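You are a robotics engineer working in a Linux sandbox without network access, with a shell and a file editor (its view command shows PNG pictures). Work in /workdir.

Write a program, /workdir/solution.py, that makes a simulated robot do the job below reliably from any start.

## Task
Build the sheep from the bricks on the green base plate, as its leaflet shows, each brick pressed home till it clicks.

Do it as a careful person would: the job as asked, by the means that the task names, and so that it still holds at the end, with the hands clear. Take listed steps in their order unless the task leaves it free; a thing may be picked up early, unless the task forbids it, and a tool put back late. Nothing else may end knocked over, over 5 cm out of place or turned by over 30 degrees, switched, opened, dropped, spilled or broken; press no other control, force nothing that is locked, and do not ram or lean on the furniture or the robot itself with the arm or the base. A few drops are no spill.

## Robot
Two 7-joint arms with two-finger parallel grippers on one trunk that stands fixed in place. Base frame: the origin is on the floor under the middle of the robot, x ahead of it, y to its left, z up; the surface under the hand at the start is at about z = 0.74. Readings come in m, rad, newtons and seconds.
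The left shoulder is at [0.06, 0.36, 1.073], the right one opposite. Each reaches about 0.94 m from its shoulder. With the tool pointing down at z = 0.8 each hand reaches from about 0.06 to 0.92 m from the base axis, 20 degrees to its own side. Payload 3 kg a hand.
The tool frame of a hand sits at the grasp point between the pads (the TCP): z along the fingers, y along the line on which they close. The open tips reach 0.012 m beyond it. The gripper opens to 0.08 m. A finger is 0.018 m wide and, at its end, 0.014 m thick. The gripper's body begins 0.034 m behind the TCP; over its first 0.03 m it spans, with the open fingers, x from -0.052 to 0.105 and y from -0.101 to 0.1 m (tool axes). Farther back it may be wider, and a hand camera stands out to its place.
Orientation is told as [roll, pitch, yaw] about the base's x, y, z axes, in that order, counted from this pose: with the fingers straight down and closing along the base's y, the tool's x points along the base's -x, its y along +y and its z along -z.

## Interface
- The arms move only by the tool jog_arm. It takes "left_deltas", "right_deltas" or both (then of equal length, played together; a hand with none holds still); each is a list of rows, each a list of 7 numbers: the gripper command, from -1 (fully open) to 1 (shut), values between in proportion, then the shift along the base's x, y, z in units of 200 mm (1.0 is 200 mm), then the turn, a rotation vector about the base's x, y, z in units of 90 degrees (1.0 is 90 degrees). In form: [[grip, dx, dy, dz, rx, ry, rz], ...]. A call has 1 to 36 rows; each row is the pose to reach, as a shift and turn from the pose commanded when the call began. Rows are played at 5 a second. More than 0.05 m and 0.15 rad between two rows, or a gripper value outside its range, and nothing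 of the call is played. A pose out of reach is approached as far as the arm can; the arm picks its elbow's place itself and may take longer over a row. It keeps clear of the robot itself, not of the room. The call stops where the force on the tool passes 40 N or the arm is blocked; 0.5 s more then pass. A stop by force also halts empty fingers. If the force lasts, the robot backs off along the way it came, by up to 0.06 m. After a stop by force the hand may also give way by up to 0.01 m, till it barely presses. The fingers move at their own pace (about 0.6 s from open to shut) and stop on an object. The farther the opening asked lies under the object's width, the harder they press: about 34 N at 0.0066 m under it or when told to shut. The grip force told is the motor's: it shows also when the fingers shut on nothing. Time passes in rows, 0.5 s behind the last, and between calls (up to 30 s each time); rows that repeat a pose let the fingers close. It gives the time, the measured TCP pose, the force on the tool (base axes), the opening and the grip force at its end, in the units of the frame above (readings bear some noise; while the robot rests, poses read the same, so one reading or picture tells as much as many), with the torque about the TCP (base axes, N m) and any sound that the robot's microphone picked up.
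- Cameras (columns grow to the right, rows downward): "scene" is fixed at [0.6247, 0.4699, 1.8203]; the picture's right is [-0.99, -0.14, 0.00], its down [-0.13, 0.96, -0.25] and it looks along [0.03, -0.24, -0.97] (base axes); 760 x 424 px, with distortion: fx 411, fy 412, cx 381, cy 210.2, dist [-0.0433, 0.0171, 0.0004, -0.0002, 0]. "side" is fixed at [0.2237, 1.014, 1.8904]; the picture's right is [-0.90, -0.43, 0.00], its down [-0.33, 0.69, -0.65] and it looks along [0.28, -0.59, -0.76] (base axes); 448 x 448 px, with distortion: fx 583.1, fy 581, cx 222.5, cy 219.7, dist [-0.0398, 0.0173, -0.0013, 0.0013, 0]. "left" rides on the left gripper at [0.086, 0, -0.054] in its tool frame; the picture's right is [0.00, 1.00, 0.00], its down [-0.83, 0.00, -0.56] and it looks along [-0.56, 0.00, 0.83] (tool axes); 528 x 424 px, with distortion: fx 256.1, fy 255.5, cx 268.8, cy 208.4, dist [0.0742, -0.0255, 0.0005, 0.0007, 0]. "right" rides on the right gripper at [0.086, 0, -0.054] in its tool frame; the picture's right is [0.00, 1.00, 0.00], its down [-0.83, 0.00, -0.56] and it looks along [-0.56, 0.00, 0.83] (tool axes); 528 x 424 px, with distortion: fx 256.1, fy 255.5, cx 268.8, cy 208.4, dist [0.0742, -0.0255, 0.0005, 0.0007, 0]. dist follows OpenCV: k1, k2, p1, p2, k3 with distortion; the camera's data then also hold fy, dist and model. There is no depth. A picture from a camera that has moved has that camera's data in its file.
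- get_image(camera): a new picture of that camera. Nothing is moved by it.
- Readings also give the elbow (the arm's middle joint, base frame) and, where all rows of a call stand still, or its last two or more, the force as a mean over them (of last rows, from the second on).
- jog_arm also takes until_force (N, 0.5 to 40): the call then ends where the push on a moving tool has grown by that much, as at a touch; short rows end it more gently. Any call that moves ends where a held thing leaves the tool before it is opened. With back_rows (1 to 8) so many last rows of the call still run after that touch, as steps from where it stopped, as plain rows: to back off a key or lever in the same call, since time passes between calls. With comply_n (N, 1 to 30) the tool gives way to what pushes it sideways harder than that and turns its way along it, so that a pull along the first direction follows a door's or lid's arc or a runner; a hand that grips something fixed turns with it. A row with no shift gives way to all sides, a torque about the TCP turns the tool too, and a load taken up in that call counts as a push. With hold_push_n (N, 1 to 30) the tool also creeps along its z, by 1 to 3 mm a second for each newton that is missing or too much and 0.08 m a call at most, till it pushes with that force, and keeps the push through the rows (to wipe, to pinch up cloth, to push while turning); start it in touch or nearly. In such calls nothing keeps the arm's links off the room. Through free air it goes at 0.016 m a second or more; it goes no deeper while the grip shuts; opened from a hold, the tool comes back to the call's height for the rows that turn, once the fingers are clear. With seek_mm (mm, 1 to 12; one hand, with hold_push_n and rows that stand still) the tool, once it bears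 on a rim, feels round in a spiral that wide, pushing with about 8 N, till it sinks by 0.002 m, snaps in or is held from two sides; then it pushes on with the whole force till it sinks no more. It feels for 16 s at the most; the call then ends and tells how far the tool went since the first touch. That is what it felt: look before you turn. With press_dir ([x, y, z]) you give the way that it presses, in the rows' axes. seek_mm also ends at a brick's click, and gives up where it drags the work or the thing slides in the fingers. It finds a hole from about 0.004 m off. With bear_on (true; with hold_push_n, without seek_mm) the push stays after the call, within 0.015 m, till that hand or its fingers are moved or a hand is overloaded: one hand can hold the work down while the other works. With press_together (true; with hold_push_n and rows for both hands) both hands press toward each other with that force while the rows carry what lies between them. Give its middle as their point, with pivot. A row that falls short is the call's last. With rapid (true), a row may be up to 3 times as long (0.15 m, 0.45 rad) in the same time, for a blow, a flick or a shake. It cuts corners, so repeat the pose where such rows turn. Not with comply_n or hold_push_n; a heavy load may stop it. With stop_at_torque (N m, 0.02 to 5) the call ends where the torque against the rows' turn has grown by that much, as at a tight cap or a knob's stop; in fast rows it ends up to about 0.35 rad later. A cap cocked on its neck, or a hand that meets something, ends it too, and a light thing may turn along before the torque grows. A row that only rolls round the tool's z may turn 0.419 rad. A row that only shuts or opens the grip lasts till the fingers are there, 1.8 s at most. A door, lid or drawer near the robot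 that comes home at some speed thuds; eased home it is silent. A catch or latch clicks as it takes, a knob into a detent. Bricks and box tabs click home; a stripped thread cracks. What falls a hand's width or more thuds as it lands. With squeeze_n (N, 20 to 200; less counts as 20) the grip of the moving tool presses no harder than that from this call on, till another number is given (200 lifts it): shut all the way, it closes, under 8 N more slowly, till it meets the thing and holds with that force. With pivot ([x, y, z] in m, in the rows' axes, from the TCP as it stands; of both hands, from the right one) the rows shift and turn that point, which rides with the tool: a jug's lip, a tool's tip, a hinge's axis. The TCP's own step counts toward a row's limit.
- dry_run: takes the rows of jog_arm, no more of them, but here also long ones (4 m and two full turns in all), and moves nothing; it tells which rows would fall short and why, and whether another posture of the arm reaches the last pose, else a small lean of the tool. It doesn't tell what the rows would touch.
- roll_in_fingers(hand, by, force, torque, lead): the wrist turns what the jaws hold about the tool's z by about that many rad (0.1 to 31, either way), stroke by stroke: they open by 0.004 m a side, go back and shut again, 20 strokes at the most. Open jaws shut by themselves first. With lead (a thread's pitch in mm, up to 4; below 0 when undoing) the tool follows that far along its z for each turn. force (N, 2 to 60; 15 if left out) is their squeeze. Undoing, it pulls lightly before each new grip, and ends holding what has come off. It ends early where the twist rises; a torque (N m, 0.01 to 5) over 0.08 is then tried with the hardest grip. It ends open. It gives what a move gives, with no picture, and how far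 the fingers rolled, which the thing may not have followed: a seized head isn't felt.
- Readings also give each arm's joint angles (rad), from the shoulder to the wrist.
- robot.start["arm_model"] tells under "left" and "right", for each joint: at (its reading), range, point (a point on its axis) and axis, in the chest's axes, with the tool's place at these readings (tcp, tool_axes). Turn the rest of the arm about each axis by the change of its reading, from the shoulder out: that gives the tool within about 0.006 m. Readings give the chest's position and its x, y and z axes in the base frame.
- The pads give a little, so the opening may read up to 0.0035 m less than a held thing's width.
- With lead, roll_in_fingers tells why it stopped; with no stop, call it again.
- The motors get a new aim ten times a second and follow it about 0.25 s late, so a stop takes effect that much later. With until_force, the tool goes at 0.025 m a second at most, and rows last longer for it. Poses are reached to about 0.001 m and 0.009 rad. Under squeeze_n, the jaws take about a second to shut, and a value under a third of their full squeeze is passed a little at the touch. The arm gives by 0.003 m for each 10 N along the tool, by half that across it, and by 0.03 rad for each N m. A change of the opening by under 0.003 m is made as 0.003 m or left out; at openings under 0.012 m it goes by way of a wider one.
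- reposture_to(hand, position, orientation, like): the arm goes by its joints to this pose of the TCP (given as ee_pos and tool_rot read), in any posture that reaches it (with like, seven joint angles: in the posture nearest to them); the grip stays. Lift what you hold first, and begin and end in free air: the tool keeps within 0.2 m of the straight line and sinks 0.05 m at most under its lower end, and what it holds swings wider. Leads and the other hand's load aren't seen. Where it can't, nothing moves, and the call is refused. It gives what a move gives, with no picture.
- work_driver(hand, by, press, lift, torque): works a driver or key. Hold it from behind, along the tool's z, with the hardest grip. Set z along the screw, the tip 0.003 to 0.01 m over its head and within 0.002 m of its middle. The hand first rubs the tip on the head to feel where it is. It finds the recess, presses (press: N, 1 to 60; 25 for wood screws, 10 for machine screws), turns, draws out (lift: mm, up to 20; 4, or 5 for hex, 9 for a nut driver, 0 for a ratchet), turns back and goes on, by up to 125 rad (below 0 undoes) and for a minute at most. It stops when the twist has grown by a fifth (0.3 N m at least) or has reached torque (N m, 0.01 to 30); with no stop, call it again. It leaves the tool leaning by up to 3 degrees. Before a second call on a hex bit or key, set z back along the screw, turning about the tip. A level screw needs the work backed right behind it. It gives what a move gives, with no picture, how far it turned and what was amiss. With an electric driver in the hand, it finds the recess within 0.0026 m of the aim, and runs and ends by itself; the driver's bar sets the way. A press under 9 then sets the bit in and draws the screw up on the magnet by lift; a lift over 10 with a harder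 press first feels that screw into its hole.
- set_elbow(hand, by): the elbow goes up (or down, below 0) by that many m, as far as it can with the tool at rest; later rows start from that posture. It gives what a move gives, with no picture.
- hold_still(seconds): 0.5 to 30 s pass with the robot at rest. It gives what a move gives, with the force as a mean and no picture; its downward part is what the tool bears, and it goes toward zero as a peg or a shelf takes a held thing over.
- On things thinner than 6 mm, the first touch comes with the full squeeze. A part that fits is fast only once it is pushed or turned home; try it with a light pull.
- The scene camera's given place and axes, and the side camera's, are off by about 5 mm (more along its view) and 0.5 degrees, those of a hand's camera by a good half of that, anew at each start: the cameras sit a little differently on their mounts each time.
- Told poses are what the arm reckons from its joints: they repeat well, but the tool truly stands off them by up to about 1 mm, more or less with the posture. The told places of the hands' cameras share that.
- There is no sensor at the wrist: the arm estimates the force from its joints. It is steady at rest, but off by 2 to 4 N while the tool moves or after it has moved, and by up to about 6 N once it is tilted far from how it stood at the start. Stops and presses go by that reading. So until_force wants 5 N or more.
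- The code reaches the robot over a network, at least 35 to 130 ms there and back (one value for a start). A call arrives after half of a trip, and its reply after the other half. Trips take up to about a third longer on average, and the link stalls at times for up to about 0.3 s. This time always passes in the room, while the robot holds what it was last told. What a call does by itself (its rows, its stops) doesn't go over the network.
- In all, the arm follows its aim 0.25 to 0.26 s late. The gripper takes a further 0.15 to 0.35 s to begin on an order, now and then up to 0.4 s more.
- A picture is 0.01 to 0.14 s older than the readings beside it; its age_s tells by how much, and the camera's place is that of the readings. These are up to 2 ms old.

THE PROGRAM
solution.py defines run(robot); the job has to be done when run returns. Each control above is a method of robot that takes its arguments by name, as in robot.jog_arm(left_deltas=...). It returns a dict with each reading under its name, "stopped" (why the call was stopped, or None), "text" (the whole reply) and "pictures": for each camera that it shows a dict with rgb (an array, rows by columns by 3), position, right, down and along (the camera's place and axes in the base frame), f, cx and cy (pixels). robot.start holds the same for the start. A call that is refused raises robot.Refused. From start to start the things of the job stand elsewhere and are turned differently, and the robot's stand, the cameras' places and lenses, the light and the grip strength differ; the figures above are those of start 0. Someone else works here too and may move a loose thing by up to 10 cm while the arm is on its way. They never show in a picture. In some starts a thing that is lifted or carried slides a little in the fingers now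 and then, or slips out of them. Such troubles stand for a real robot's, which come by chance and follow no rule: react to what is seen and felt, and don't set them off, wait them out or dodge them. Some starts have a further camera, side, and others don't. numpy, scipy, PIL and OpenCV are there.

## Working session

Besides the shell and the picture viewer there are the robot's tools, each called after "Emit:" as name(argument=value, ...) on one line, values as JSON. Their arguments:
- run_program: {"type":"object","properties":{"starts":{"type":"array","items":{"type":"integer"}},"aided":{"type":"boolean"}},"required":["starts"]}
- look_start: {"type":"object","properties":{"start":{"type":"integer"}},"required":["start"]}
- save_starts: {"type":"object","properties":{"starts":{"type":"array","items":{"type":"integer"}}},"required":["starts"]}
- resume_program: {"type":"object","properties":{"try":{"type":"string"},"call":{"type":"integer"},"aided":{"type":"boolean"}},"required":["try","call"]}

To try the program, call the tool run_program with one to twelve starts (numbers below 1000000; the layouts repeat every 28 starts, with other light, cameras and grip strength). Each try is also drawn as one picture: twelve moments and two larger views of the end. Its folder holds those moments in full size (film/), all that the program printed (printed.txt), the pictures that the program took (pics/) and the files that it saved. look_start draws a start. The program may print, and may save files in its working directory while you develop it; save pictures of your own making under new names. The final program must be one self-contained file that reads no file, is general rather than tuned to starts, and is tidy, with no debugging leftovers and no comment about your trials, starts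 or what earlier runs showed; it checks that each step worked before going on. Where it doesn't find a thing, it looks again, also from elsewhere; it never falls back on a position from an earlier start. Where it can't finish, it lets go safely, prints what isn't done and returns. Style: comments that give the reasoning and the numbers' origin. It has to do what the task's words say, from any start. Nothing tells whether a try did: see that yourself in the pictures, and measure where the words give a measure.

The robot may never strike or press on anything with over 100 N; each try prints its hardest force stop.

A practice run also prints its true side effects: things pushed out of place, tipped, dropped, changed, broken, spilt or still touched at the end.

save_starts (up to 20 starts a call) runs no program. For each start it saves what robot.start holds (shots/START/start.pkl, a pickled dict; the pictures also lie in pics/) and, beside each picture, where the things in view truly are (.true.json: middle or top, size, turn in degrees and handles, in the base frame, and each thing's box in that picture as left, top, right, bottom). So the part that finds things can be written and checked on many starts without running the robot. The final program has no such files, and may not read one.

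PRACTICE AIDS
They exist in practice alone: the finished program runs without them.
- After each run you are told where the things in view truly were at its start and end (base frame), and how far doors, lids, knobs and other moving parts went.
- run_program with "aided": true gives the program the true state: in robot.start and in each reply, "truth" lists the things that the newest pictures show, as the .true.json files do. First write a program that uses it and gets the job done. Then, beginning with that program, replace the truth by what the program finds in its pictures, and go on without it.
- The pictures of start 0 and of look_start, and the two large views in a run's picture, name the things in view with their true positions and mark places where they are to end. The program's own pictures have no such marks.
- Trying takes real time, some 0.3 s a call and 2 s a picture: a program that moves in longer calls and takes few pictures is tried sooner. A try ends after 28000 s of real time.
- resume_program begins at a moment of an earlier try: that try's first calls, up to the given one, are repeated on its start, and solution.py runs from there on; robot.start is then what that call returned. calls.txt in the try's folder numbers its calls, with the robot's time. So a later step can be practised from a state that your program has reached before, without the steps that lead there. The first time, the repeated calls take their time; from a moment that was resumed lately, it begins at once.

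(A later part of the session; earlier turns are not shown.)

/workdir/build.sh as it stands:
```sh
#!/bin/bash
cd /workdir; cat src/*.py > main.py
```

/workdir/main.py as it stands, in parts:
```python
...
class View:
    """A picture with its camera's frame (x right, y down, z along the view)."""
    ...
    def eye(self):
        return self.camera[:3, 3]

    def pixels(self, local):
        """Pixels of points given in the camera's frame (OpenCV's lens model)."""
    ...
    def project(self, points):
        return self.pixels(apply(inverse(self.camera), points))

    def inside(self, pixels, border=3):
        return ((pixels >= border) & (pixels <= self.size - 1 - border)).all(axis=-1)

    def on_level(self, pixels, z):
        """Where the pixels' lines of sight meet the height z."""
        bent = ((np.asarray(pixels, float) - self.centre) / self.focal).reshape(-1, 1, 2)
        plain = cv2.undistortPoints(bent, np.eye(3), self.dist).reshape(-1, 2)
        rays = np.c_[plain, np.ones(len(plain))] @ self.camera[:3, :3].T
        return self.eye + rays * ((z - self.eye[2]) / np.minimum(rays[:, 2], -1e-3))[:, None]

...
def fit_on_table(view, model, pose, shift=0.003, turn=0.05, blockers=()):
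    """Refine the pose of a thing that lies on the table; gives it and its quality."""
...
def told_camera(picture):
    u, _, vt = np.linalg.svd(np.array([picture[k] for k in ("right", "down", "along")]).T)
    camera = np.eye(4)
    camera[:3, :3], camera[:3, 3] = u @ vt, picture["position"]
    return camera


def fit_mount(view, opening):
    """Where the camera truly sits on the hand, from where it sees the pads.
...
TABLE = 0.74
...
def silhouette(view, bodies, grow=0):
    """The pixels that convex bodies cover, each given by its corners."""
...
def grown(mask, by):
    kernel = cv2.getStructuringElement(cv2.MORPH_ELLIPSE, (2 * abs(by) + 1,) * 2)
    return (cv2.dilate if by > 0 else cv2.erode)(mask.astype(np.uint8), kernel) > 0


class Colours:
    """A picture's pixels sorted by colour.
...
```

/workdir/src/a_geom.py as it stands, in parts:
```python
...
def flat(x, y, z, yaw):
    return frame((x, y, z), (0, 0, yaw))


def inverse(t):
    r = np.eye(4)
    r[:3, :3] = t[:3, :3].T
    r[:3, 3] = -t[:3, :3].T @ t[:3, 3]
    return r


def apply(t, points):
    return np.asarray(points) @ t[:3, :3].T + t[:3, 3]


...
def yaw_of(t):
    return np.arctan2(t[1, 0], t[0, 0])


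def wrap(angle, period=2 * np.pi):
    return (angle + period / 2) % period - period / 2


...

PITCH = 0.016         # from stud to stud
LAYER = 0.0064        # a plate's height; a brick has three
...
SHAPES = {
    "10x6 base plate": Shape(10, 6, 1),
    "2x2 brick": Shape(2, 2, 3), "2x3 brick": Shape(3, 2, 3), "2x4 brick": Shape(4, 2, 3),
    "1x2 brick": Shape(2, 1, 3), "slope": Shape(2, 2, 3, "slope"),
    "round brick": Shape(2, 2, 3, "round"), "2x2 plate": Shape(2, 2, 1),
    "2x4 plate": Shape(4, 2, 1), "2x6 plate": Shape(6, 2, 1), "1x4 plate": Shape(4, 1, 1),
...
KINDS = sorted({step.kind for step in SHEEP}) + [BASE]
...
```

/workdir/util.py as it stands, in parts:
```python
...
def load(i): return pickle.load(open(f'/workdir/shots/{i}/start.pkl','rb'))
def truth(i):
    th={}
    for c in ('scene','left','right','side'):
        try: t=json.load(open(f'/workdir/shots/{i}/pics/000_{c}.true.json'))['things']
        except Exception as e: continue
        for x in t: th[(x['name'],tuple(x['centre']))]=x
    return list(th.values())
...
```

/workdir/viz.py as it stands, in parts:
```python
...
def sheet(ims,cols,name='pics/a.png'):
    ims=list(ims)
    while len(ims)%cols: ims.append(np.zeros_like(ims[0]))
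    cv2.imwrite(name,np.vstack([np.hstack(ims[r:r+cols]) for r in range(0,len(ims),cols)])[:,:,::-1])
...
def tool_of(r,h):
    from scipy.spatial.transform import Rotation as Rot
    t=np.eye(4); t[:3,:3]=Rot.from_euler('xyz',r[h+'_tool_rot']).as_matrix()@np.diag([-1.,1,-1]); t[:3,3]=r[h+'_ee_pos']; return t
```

View /workdir/pics/a.png

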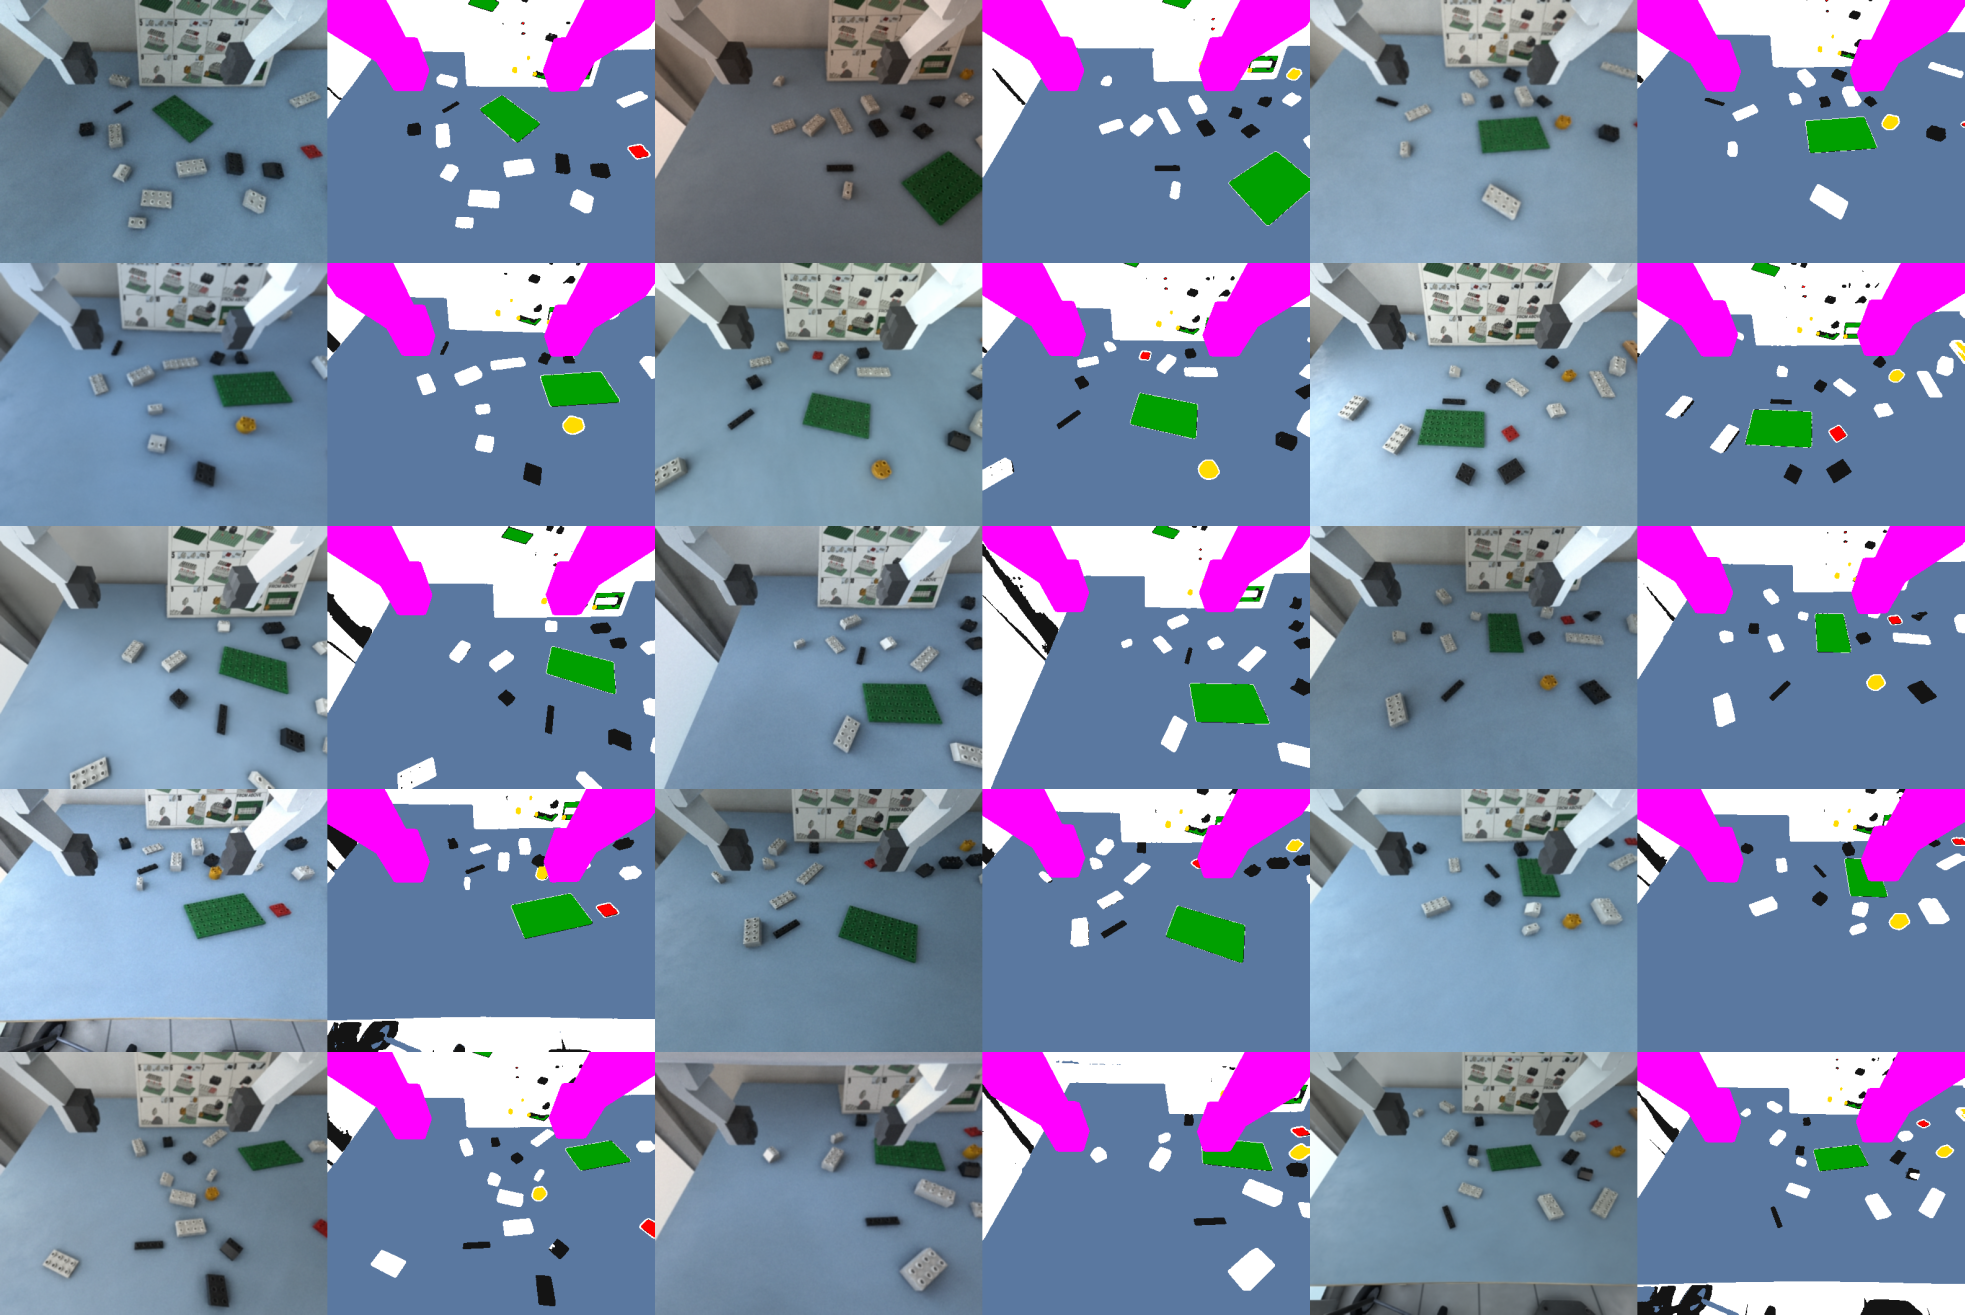

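```bash
cd /workdir && cat >> src/d_find.py <<'E'

    def bare_share(self, outline):
        """How much of an outline shows bare table, of what can be seen of it."""
        core = grown(outline, -1) & ~self.hidden
        return (core & self.table).sum() / max(core.sum(), 1)


class Brick:
    """A brick as seen lying loose; distance tells from how far, and whole whether
    nothing hid a part of it."""

    def __init__(self, kind, pose, distance, whole=True, score=0.0):
        self.kind, self.shape, self.pose = kind, SHAPES[kind[1]], pose
        self.distance, self.whole, self.score = distance, whole, score

    @property
    def place(self):
        return apply(self.pose, (0, 0, self.shape.height / 2))

    def outline(self, view, grow=0):
        return silhouette(view, [apply(self.pose, body) for body in self.shape.outlines], grow)


def rough_poses(view, shape, merit, middle):
    """Poses of a shape whose outlines gather the most merit from the pixels near
    the middle of a blob, with that merit. A slope gets one for each quarter turn."""
    start = view.on_level(middle, TABLE + shape.height / 2)[0]
    pixel = np.linalg.norm(start - view.eye) / view.focal[0]
    # Worked at 1.5 mm a pixel at the finest, in a window of 0.24 m.
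    scale = min(1.0, pixel / 0.0015)
    half = int(0.12 / pixel * scale)
    window = cv2.warpAffine(merit, np.c_[np.eye(2) * scale, half - middle * scale], (2 * half,) * 2)
    best = {}
    for yaw in np.arange(0, shape.period - 0.01, np.radians(10)):
        pose = flat(*start[:2], TABLE, yaw)
        corners = (view.project(apply(pose, shape.hull.corners)) - middle) * scale
        low = np.floor(corners.min(axis=0))
        size = np.ceil(corners.max(axis=0) - low).astype(int) + 1
        if size.max() >= 2 * half:
            continue
        stencil = np.zeros(size[::-1], np.float32)
        ring = cv2.convexHull((corners - low).astype(np.float32))
        cv2.fillConvexPoly(stencil, np.round(ring * 16).astype(np.int32), 1.0, shift=4)
        _, gain, _, at = cv2.minMaxLoc(cv2.matchTemplate(window, stencil, cv2.TM_CCORR))
        pose[:2, 3] = view.on_level(middle + (at - low - half) / scale, start[2])[0, :2]
        sector = int(yaw / (np.pi / 2)) if shape.form == "slope" else 0
        if sector not in best or gain > best[sector][0]:
            best[sector] = gain, pose
    return [(gain / scale ** 2, pose) for gain, pose in best.values()]


def best_brick(view, colours, blob, family):
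    """The brick that best explains a blob, by its outline and by its edges."""
    area, middle = blob.sum(), np.argwhere(blob).mean(axis=0)[::-1]
    guesses = []
    for kind in KINDS:
        own = blob & colours.masks[kind[0]]
        if kind[0] in family and own.sum() > 0.15 * area:
            # Glare whitens a black slope and shade blackens a white wall, so the
            # family's other colour counts too. Bare table counts against.
            merit = (0.7 * blob + 0.3 * own - 1.0 * colours.table - 0.05).astype(np.float32)
            guesses += [(gain / area, kind, pose)
                        for gain, pose in rough_poses(view, SHAPES[kind[1]], merit, middle)]
    best, most = None, max((guess[0] for guess in guesses), default=0)
    for gain, kind, pose in guesses:
        if gain < most - 0.15:
            continue
        shape = SHAPES[kind[1]]
        turn = np.pi / 4 if shape.form == "round" else 0.18
        pose, quality = fit_on_table(view, shape.model, pose, 0.004, turn)
        brick = Brick(kind, pose, np.linalg.norm(pose[:3, 3] - view.eye))
        outline = brick.outline(view)
        bare = colours.bare_share(outline)
        own = (outline & colours.masks[kind[0]]).sum() / max((outline & ~colours.hidden).sum(), 1)
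        brick.score = quality + (outline & blob).sum() / area - 2 * bare + 0.2 * own
        brick.quality = quality
        if quality > 0.3 and bare < 0.15 and own > 0.35 and (not best or brick.score > best.score):
            best = brick
    return best


def find_bricks(view, colours, known):
    """The bricks in a picture, leaving out blobs that lie within the known pixels."""
    found = []
    rim = grown(colours.hidden, 2) | np.pad(np.zeros(view.size[::-1] - 4, bool), 2, constant_values=True)
    for family in (("green",), ("red",), ("yellow",), ("black", "white")):
        rest = np.any([colours.masks[colour] for colour in family], axis=0)
        # A blob of several bricks gives them up one by one.
        for _ in range(3):
            count, labels = cv2.connectedComponents(grown(grown(rest, -2), 2).astype(np.uint8))
            rest = np.zeros_like(rest)
            for blob in (labels == k for k in range(1, count)):
                spot = view.on_level(np.argwhere(blob).mean(axis=0)[::-1], TABLE)[0]
                distance = np.linalg.norm(spot - view.eye)
                area = (blob & ~known).sum() * (distance / view.focal[0]) ** 2
                # The smallest brick shows 5 square cm, the base plate 150 and more.
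                if distance > 0.75 or not 0.00025 < area < 0.03:
                    continue
                brick = best_brick(view, colours, blob, family)
                if brick:
                    brick.whole = not ((blob | brick.outline(view)) & rim).any()
                    found.append(brick)
                    rest |= blob & ~brick.outline(view, 2)
    return found
E
sed -i '/^TABLE = 0.74/d' src/c_hand.py && sed -i 's/^PITCH = 0.016 /TABLE = 0.74          # the height of its top\nPITCH = 0.016 /' src/a_geom.py
./build.sh; cat > t_det.py <<'E'
from main import *
import util,pickle,sys,time
from viz import sheet,tool_of,kind
def likely(v):
    u,w=np.meshgrid(np.arange(v.size[0]),np.arange(v.size[1])); g=v.on_level(np.c_[u.ravel(),w.ravel()],0.74).reshape(*u.shape,3)
    return (g[...,0]>0.3)&(g[...,0]<0.78)&(g[...,1]>-0.1)&(g[...,1]<0.7)
def check(v,T,tag):
    t0=time.time(); C=Colours(v,silhouette(v,[s.corners for s in v.fingers],4),likely(v)); F=find_bricks(v,C,np.zeros_like(C.table)); ok=0; out=[]; used=set()
    for b in F:
        j=min(range(len(T)),key=lambda j:np.linalg.norm(np.array(T[j]['centre'][:2])-b.pose[:2,3])); t=T[j]; d=np.linalg.norm(np.array(t['centre'][:2])-b.pose[:2,3]); dy=np.degrees(wrap(yaw_of(b.pose)-np.radians(t['yaw']),b.shape.period))
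        if d<0.03: used.add(j)
        if kind(t['name'])==b.kind and d<0.008 and abs(dy)<8: ok+=1; S.append((b.quality,b.score,d,b.distance))
        elif b.whole: out.append(f"   {b.kind} q{b.quality:.2f} s{b.score:.2f} dist {b.distance:.2f} at {b.pose[:2,3].round(2)} true {kind(t['name'])} d {d:.3f} dyaw {dy:.0f}")
    for j,t in enumerate(T):
        p=v.project(np.array(t['centre']))
        if j not in used and v.inside(p,25) and not grown(C.hidden,20)[int(p[1]),int(p[0])] and np.linalg.norm(v.eye-t['centre'])<0.7: out.append(f"   missed {t['name']} {np.linalg.norm(v.eye-t['centre']):.2f}")
    print(tag,'ok',ok,'of',len(F),f'{time.time()-t0:.1f}s'); [print(o) for o in out]
S=[]
if __name__=='__main__':
    for run in ('008_start1','008_start18'):
        for x in pickle.load(open(f'runs/{run}/out.pkl','rb'))[:3]:
            T=tool_of(x['r'],'left'); v=View(x['pic'],T,inverse(T)@told_camera(x['pic']),0.08); v=View(x['pic'],T,fit_mount(v,0.08)[0],0.08); check(v,util.truth(int(run[9:])),run)
    for i in range(0,28,2):
        s=util.load(i); h='left'; T=tool_of(s,h); v=View(s['pictures'][h],T,inverse(T)@told_camera(s['pictures'][h]),0.08); v=View(s['pictures'][h],T,fit_mount(v,0.08)[0],0.08); check(v,util.truth(i),i)
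    print(np.percentile(S,[1,10,50,90,99],axis=0).round(4))
E
python3 t_det.py
```

```text
008_start1 ok 8 of 11 0.9s
   ('white', 'slope') q0.39 s1.45 dist 0.51 at [0.87 0.45] true ('white', '2x4 brick') d 0.176 dyaw 60
   missed black one-by-four building plate 0.43
008_start1 ok 10 of 14 1.1s
   ('black', 'slope') q0.58 s1.62 dist 0.41 at [0.63 0.22] true ('black', '2x2 brick') d 0.004 dyaw 179
   ('black', 'slope') q0.62 s1.67 dist 0.42 at [0.7  0.24] true ('black', '2x2 brick') d 0.004 dyaw 90
   missed black one-by-four building plate 0.43
008_start1 ok 8 of 16 2.0s
   ('red', '2x2 plate') q0.37 s1.51 dist 0.47 at [ 0.64 -0.21] true ('white', '2x4 brick') d 0.277 dyaw -0
   ('black', 'slope') q0.57 s1.43 dist 0.45 at [0.63 0.22] true ('black', '2x2 brick') d 0.002 dyaw 89
   ('white', '2x6 plate') q0.33 s1.36 dist 0.50 at [0.87 0.14] true ('black', 'slope') d 0.125 dyaw 33
008_start18 ok 6 of 9 0.9s
   ('black', 'slope') q0.52 s1.35 dist 0.43 at [0.43 0.64] true ('black', '2x2 brick') d 0.001 dyaw 3
   missed black two-by-two brick 0.44
   missed black one-by-four building plate 0.41
008_start18 ok 10 of 11 1.2s
   ('black', 'slope') q0.59 s1.44 dist 0.55 at [0.43 0.64] true ('black', '2x2 brick') d 0.001 dyaw 90
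   missed black one-by-four building plate 0.49
008_start18 ok 8 of 27 2.7s
   ('red', '2x2 plate') q0.31 s1.44 dist 0.46 at [ 0.6  -0.21] true ('white', '2x2 brick') d 0.101 dyaw -7
   ('black', '2x2 brick') q0.57 s1.25 dist 0.50 at [0.41 0.27] true ('black', '2x3 brick') d 0.008 dyaw 0
   ('white', '2x6 plate') q0.42 s1.41 dist 0.51 at [ 0.53 -0.29] true ('white', '2x2 brick') d 0.203 dyaw -7
   ('white', '2x4 brick') q0.36 s1.04 dist 0.47 at [ 0.53 -0.21] true ('white', '2x2 brick') d 0.144 dyaw -7
   ('white', '2x6 plate') q0.42 s1.34 dist 0.51 at [ 0.66 -0.28] true ('white', '2x2 brick') d 0.171 dyaw -7
   ('white', '2x4 plate') q0.32 s1.04 dist 0.46 at [ 0.64 -0.21] true ('white', '2x2 brick') d 0.096 dyaw -7
   ('white', '1x2 brick') q0.31 s0.98 dist 0.46 at [ 0.65 -0.2 ] true ('white', '2x2 brick') d 0.087 dyaw -7
   ('white', 'slope') q0.78 s1.63 dist 0.42 at [0.72 0.11] true ('black', 'slope') d 0.002 dyaw 0
   ('white', 'slope') q0.36 s1.48 dist 0.47 at [ 0.56 -0.21] true ('white', '2x2 brick') d 0.125 dyaw 83
0 ok 12 of 14 1.1s
   ('black', 'slope') q0.38 s1.27 dist 0.44 at [0.53 0.19] true ('black', '2x3 brick') d 0.011 dyaw -89
   missed black one-by-four building plate 0.51
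2 ok 9 of 10 0.8s
   ('black', 'slope') q0.37 s0.88 dist 0.58 at [0.75 0.26] true ('black', '2x3 brick') d 0.007 dyaw 91
   missed black two-by-two brick 0.47
4 ok 7 of 10 1.2s
   ('black', 'slope') q0.58 s1.60 dist 0.33 at [0.58 0.38] true ('black', '2x2 brick') d 0.003 dyaw 180
   ('black', 'slope') q0.49 s1.32 dist 0.34 at [0.59 0.26] true ('black', '2x3 brick') d 0.004 dyaw 1
   ('white', '1x2 brick') q0.62 s1.58 dist 0.43 at [0.8  0.39] true ('white', 'slope') d 0.012 dyaw 89
   missed black one-by-four building plate 0.38
   missed black two-by-two sloped brick 0.55
6 ok 10 of 15 1.0s
   ('black', 'slope') q0.31 s1.14 dist 0.43 at [0.44 0.34] true ('black', '2x3 brick') d 0.010 dyaw 82
   ('black', 'slope') q0.50 s1.22 dist 0.59 at [0.69 0.22] true ('black', '2x2 brick') d 0.004 dyaw -4
   ('black', 'slope') q0.35 s1.01 dist 0.60 at [0.77 0.32] true ('black', '2x2 brick') d 0.010 dyaw -42
   missed black one-by-four building plate 0.55
   missed black two-by-two sloped brick 0.53
8 ok 8 of 11 0.8s
   ('black', 'slope') q0.31 s1.09 dist 0.66 at [0.77 0.45] true ('black', '2x2 brick') d 0.004 dyaw -14
   missed black one-by-four building plate 0.55
10 ok 13 of 15 1.1s
   ('white', '1x2 brick') q0.70 s1.67 dist 0.48 at [0.5  0.76] true ('white', 'slope') d 0.008 dyaw -88
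   missed black one-by-four building plate 0.45
12 ok 10 of 12 0.9s
   ('black', 'slope') q0.44 s1.28 dist 0.47 at [0.68 0.35] true ('black', 'slope') d 0.003 dyaw 93
   ('black', 'slope') q0.48 s1.42 dist 0.47 at [0.67 0.42] true ('black', '2x2 brick') d 0.001 dyaw 87
14 ok 9 of 10 0.7s
   ('black', 'slope') q0.52 s1.56 dist 0.62 at [0.82 0.51] true ('black', '2x2 brick') d 0.006 dyaw 169
   missed black one-by-four building plate 0.50
16 ok 11 of 12 0.9s
   ('black', 'slope') q0.49 s1.32 dist 0.60 at [0.74 0.05] true ('black', 'slope') d 0.002 dyaw 92
   missed black two-by-two brick 0.60
18 ok 9 of 13 1.0s
   ('black', '2x2 brick') q0.47 s1.28 dist 0.39 at [0.41 0.27] true ('black', '2x3 brick') d 0.008 dyaw 1
   ('black', 'slope') q0.58 s1.47 dist 0.39 at [0.43 0.64] true ('black', '2x2 brick') d 0.001 dyaw -180
   ('black', 'slope') q0.54 s1.41 dist 0.44 at [0.67 0.43] true ('black', '2x2 brick') d 0.002 dyaw -89
   missed black two-by-two sloped brick 0.58
20 ok 7 of 10 0.8s
   ('black', '2x2 brick') q0.47 s1.31 dist 0.45 at [0.57 0.33] true ('black', '2x3 brick') d 0.011 dyaw 0
   missed black two-by-two brick 0.53
   missed black one-by-four building plate 0.60
22 ok 9 of 10 0.9s
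   ('black', 'slope') q0.55 s1.32 dist 0.57 at [0.73 0.35] true ('black', '2x2 brick') d 0.001 dyaw 86
   missed green base plate 0.63
   missed black two-by-two brick 0.52
   missed black two-by-three brick 0.38
   missed black one-by-four building plate 0.38
   missed black two-by-two sloped brick 0.40
24 ok 7 of 8 0.5s
   ('black', 'slope') q0.62 s1.46 dist 0.53 at [0.6  0.32] true ('black', '2x2 brick') d 0.001 dyaw 1
   missed green base plate 0.47
   missed black one-by-four building plate 0.59
26 ok 9 of 14 1.1s
   ('yellow', 'round brick') q0.35 s1.43 dist 0.68 at [0.95 0.36] true ('white', '2x4 brick') d 0.152 dyaw 38
   ('black', 'slope') q0.40 s1.20 dist 0.66 at [0.79 0.07] true ('black', '2x3 brick') d 0.009 dyaw 93
   missed white two-by-four brick 0.55
[[4.3680e-01 1.4429e+00 2.0000e-04 3.3050e-01]
 [5.3540e-01 1.6067e+00 6.0000e-04 3.9300e-01]
 [6.6520e-01 1.7991e+00 1.8000e-03 4.8360e-01]
 [7.5950e-01 1.9206e+00 3.8000e-03 6.1370e-01]
 [8.0420e-01 1.9817e+00 5.7000e-03 7.2640e-01]]
```

```bash
cd /workdir && cat > t_blk.py <<'E'
from t_det import *
ims=[]
for i in (0,4,6,18,22,20):
    s=util.load(i); h='left'; T=tool_of(s,h); v=View(s['pictures'][h],T,inverse(T)@told_camera(s['pictures'][h]),0.08); v=View(s['pictures'][h],T,fit_mount(v,0.08)[0],0.08)
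    C=Colours(v,silhouette(v,[s.corners for s in v.fingers],4),likely(v)); n=0
    for t in util.truth(i):
        k=kind(t['name']); p=v.project(np.array(t['centre']))
        if k[0]=='black' and v.inside(p,30) and n<3:
            n+=1; u,w=p.astype(int); sl=np.s_[w-24:w+24,u-24:u+24]
            b=Brick(k,flat(*t['centre'][:2],0.74,np.radians(t['yaw'])),0); o=b.outline(v); inn=grown(o,-2); ring=grown(o,4)&~grown(o,2)
            print(i,k[1],'inside',np.percentile(C.light[inn],[10,50,90]).round(2),'ring',np.percentile(C.light[ring],[5,50]).round(2),o.sum(),(~C.table&grown(o,4)).sum())
            a=(255*(v.image[sl].clip(0,255)/200)**0.6).clip(0,255).astype(np.uint8); m=np.dstack([~C.table[sl]*255,o[sl]*255,C.masks['white'][sl]*255]).astype(np.uint8)
            ims.append(cv2.resize(np.hstack([a,m]),None,fx=3.5,fy=3.5,interpolation=cv2.INTER_NEAREST))
sheet(ims,4)
E
python3 t_blk.py
```

```text
0 2x2 brick inside [-1.5  -1.37 -1.18] ring [-0.35 -0.1 ] 544 409
0 2x3 brick inside [-1.33 -1.19 -0.95] ring [-0.36 -0.14] 1024 698
0 1x4 plate inside [-1.51 -1.37 -1.05] ring [-0.12 -0.01] 315 183
4 2x2 brick inside [-1.43 -1.3  -1.08] ring [-0.59 -0.24] 1051 811
4 2x3 brick inside [-1.32 -1.22 -0.93] ring [-0.47 -0.22] 1433 1014
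4 1x4 plate inside [-1.37 -1.22 -0.76] ring [-0.25 -0.14] 538 284
6 2x2 brick inside [-1.44 -1.25 -0.96] ring [-0.28 -0.1 ] 460 301
6 2x2 brick inside [-1.47 -1.3  -1.01] ring [-0.16 -0.1 ] 361 229
6 2x3 brick inside [-1.39 -1.25 -0.96] ring [-0.29 -0.18] 1167 803
18 2x2 brick inside [-1.43 -1.03 -0.74] ring [-0.66 -0.07] 1508 1183
18 2x2 brick inside [-1.52 -1.35 -1.18] ring [-0.36 -0.11] 504 366
18 2x3 brick inside [-1.42 -1.23 -0.93] ring [-0.38 -0.2 ] 2234 1588
22 2x2 brick inside [-1.4  -1.24 -1.15] ring [-0.22 -0.07] 389 256
22 2x2 brick inside [-1.5  -1.38 -1.11] ring [-0.3  -0.08] 312 195
22 2x3 brick inside [-1.37 -1.24 -0.88] ring [-0.52 -0.2 ] 1718 1286
20 2x2 brick inside [-1.39 -1.13 -0.67] ring [-0.52 -0.06] 532 345
20 2x3 brick inside [-1.44 -1.32 -0.76] ring [-0.55 -0.14] 953 711
20 1x4 plate inside [-1.42 -1.01 -0.31] ring [-0.41 -0.04] 244 133
```

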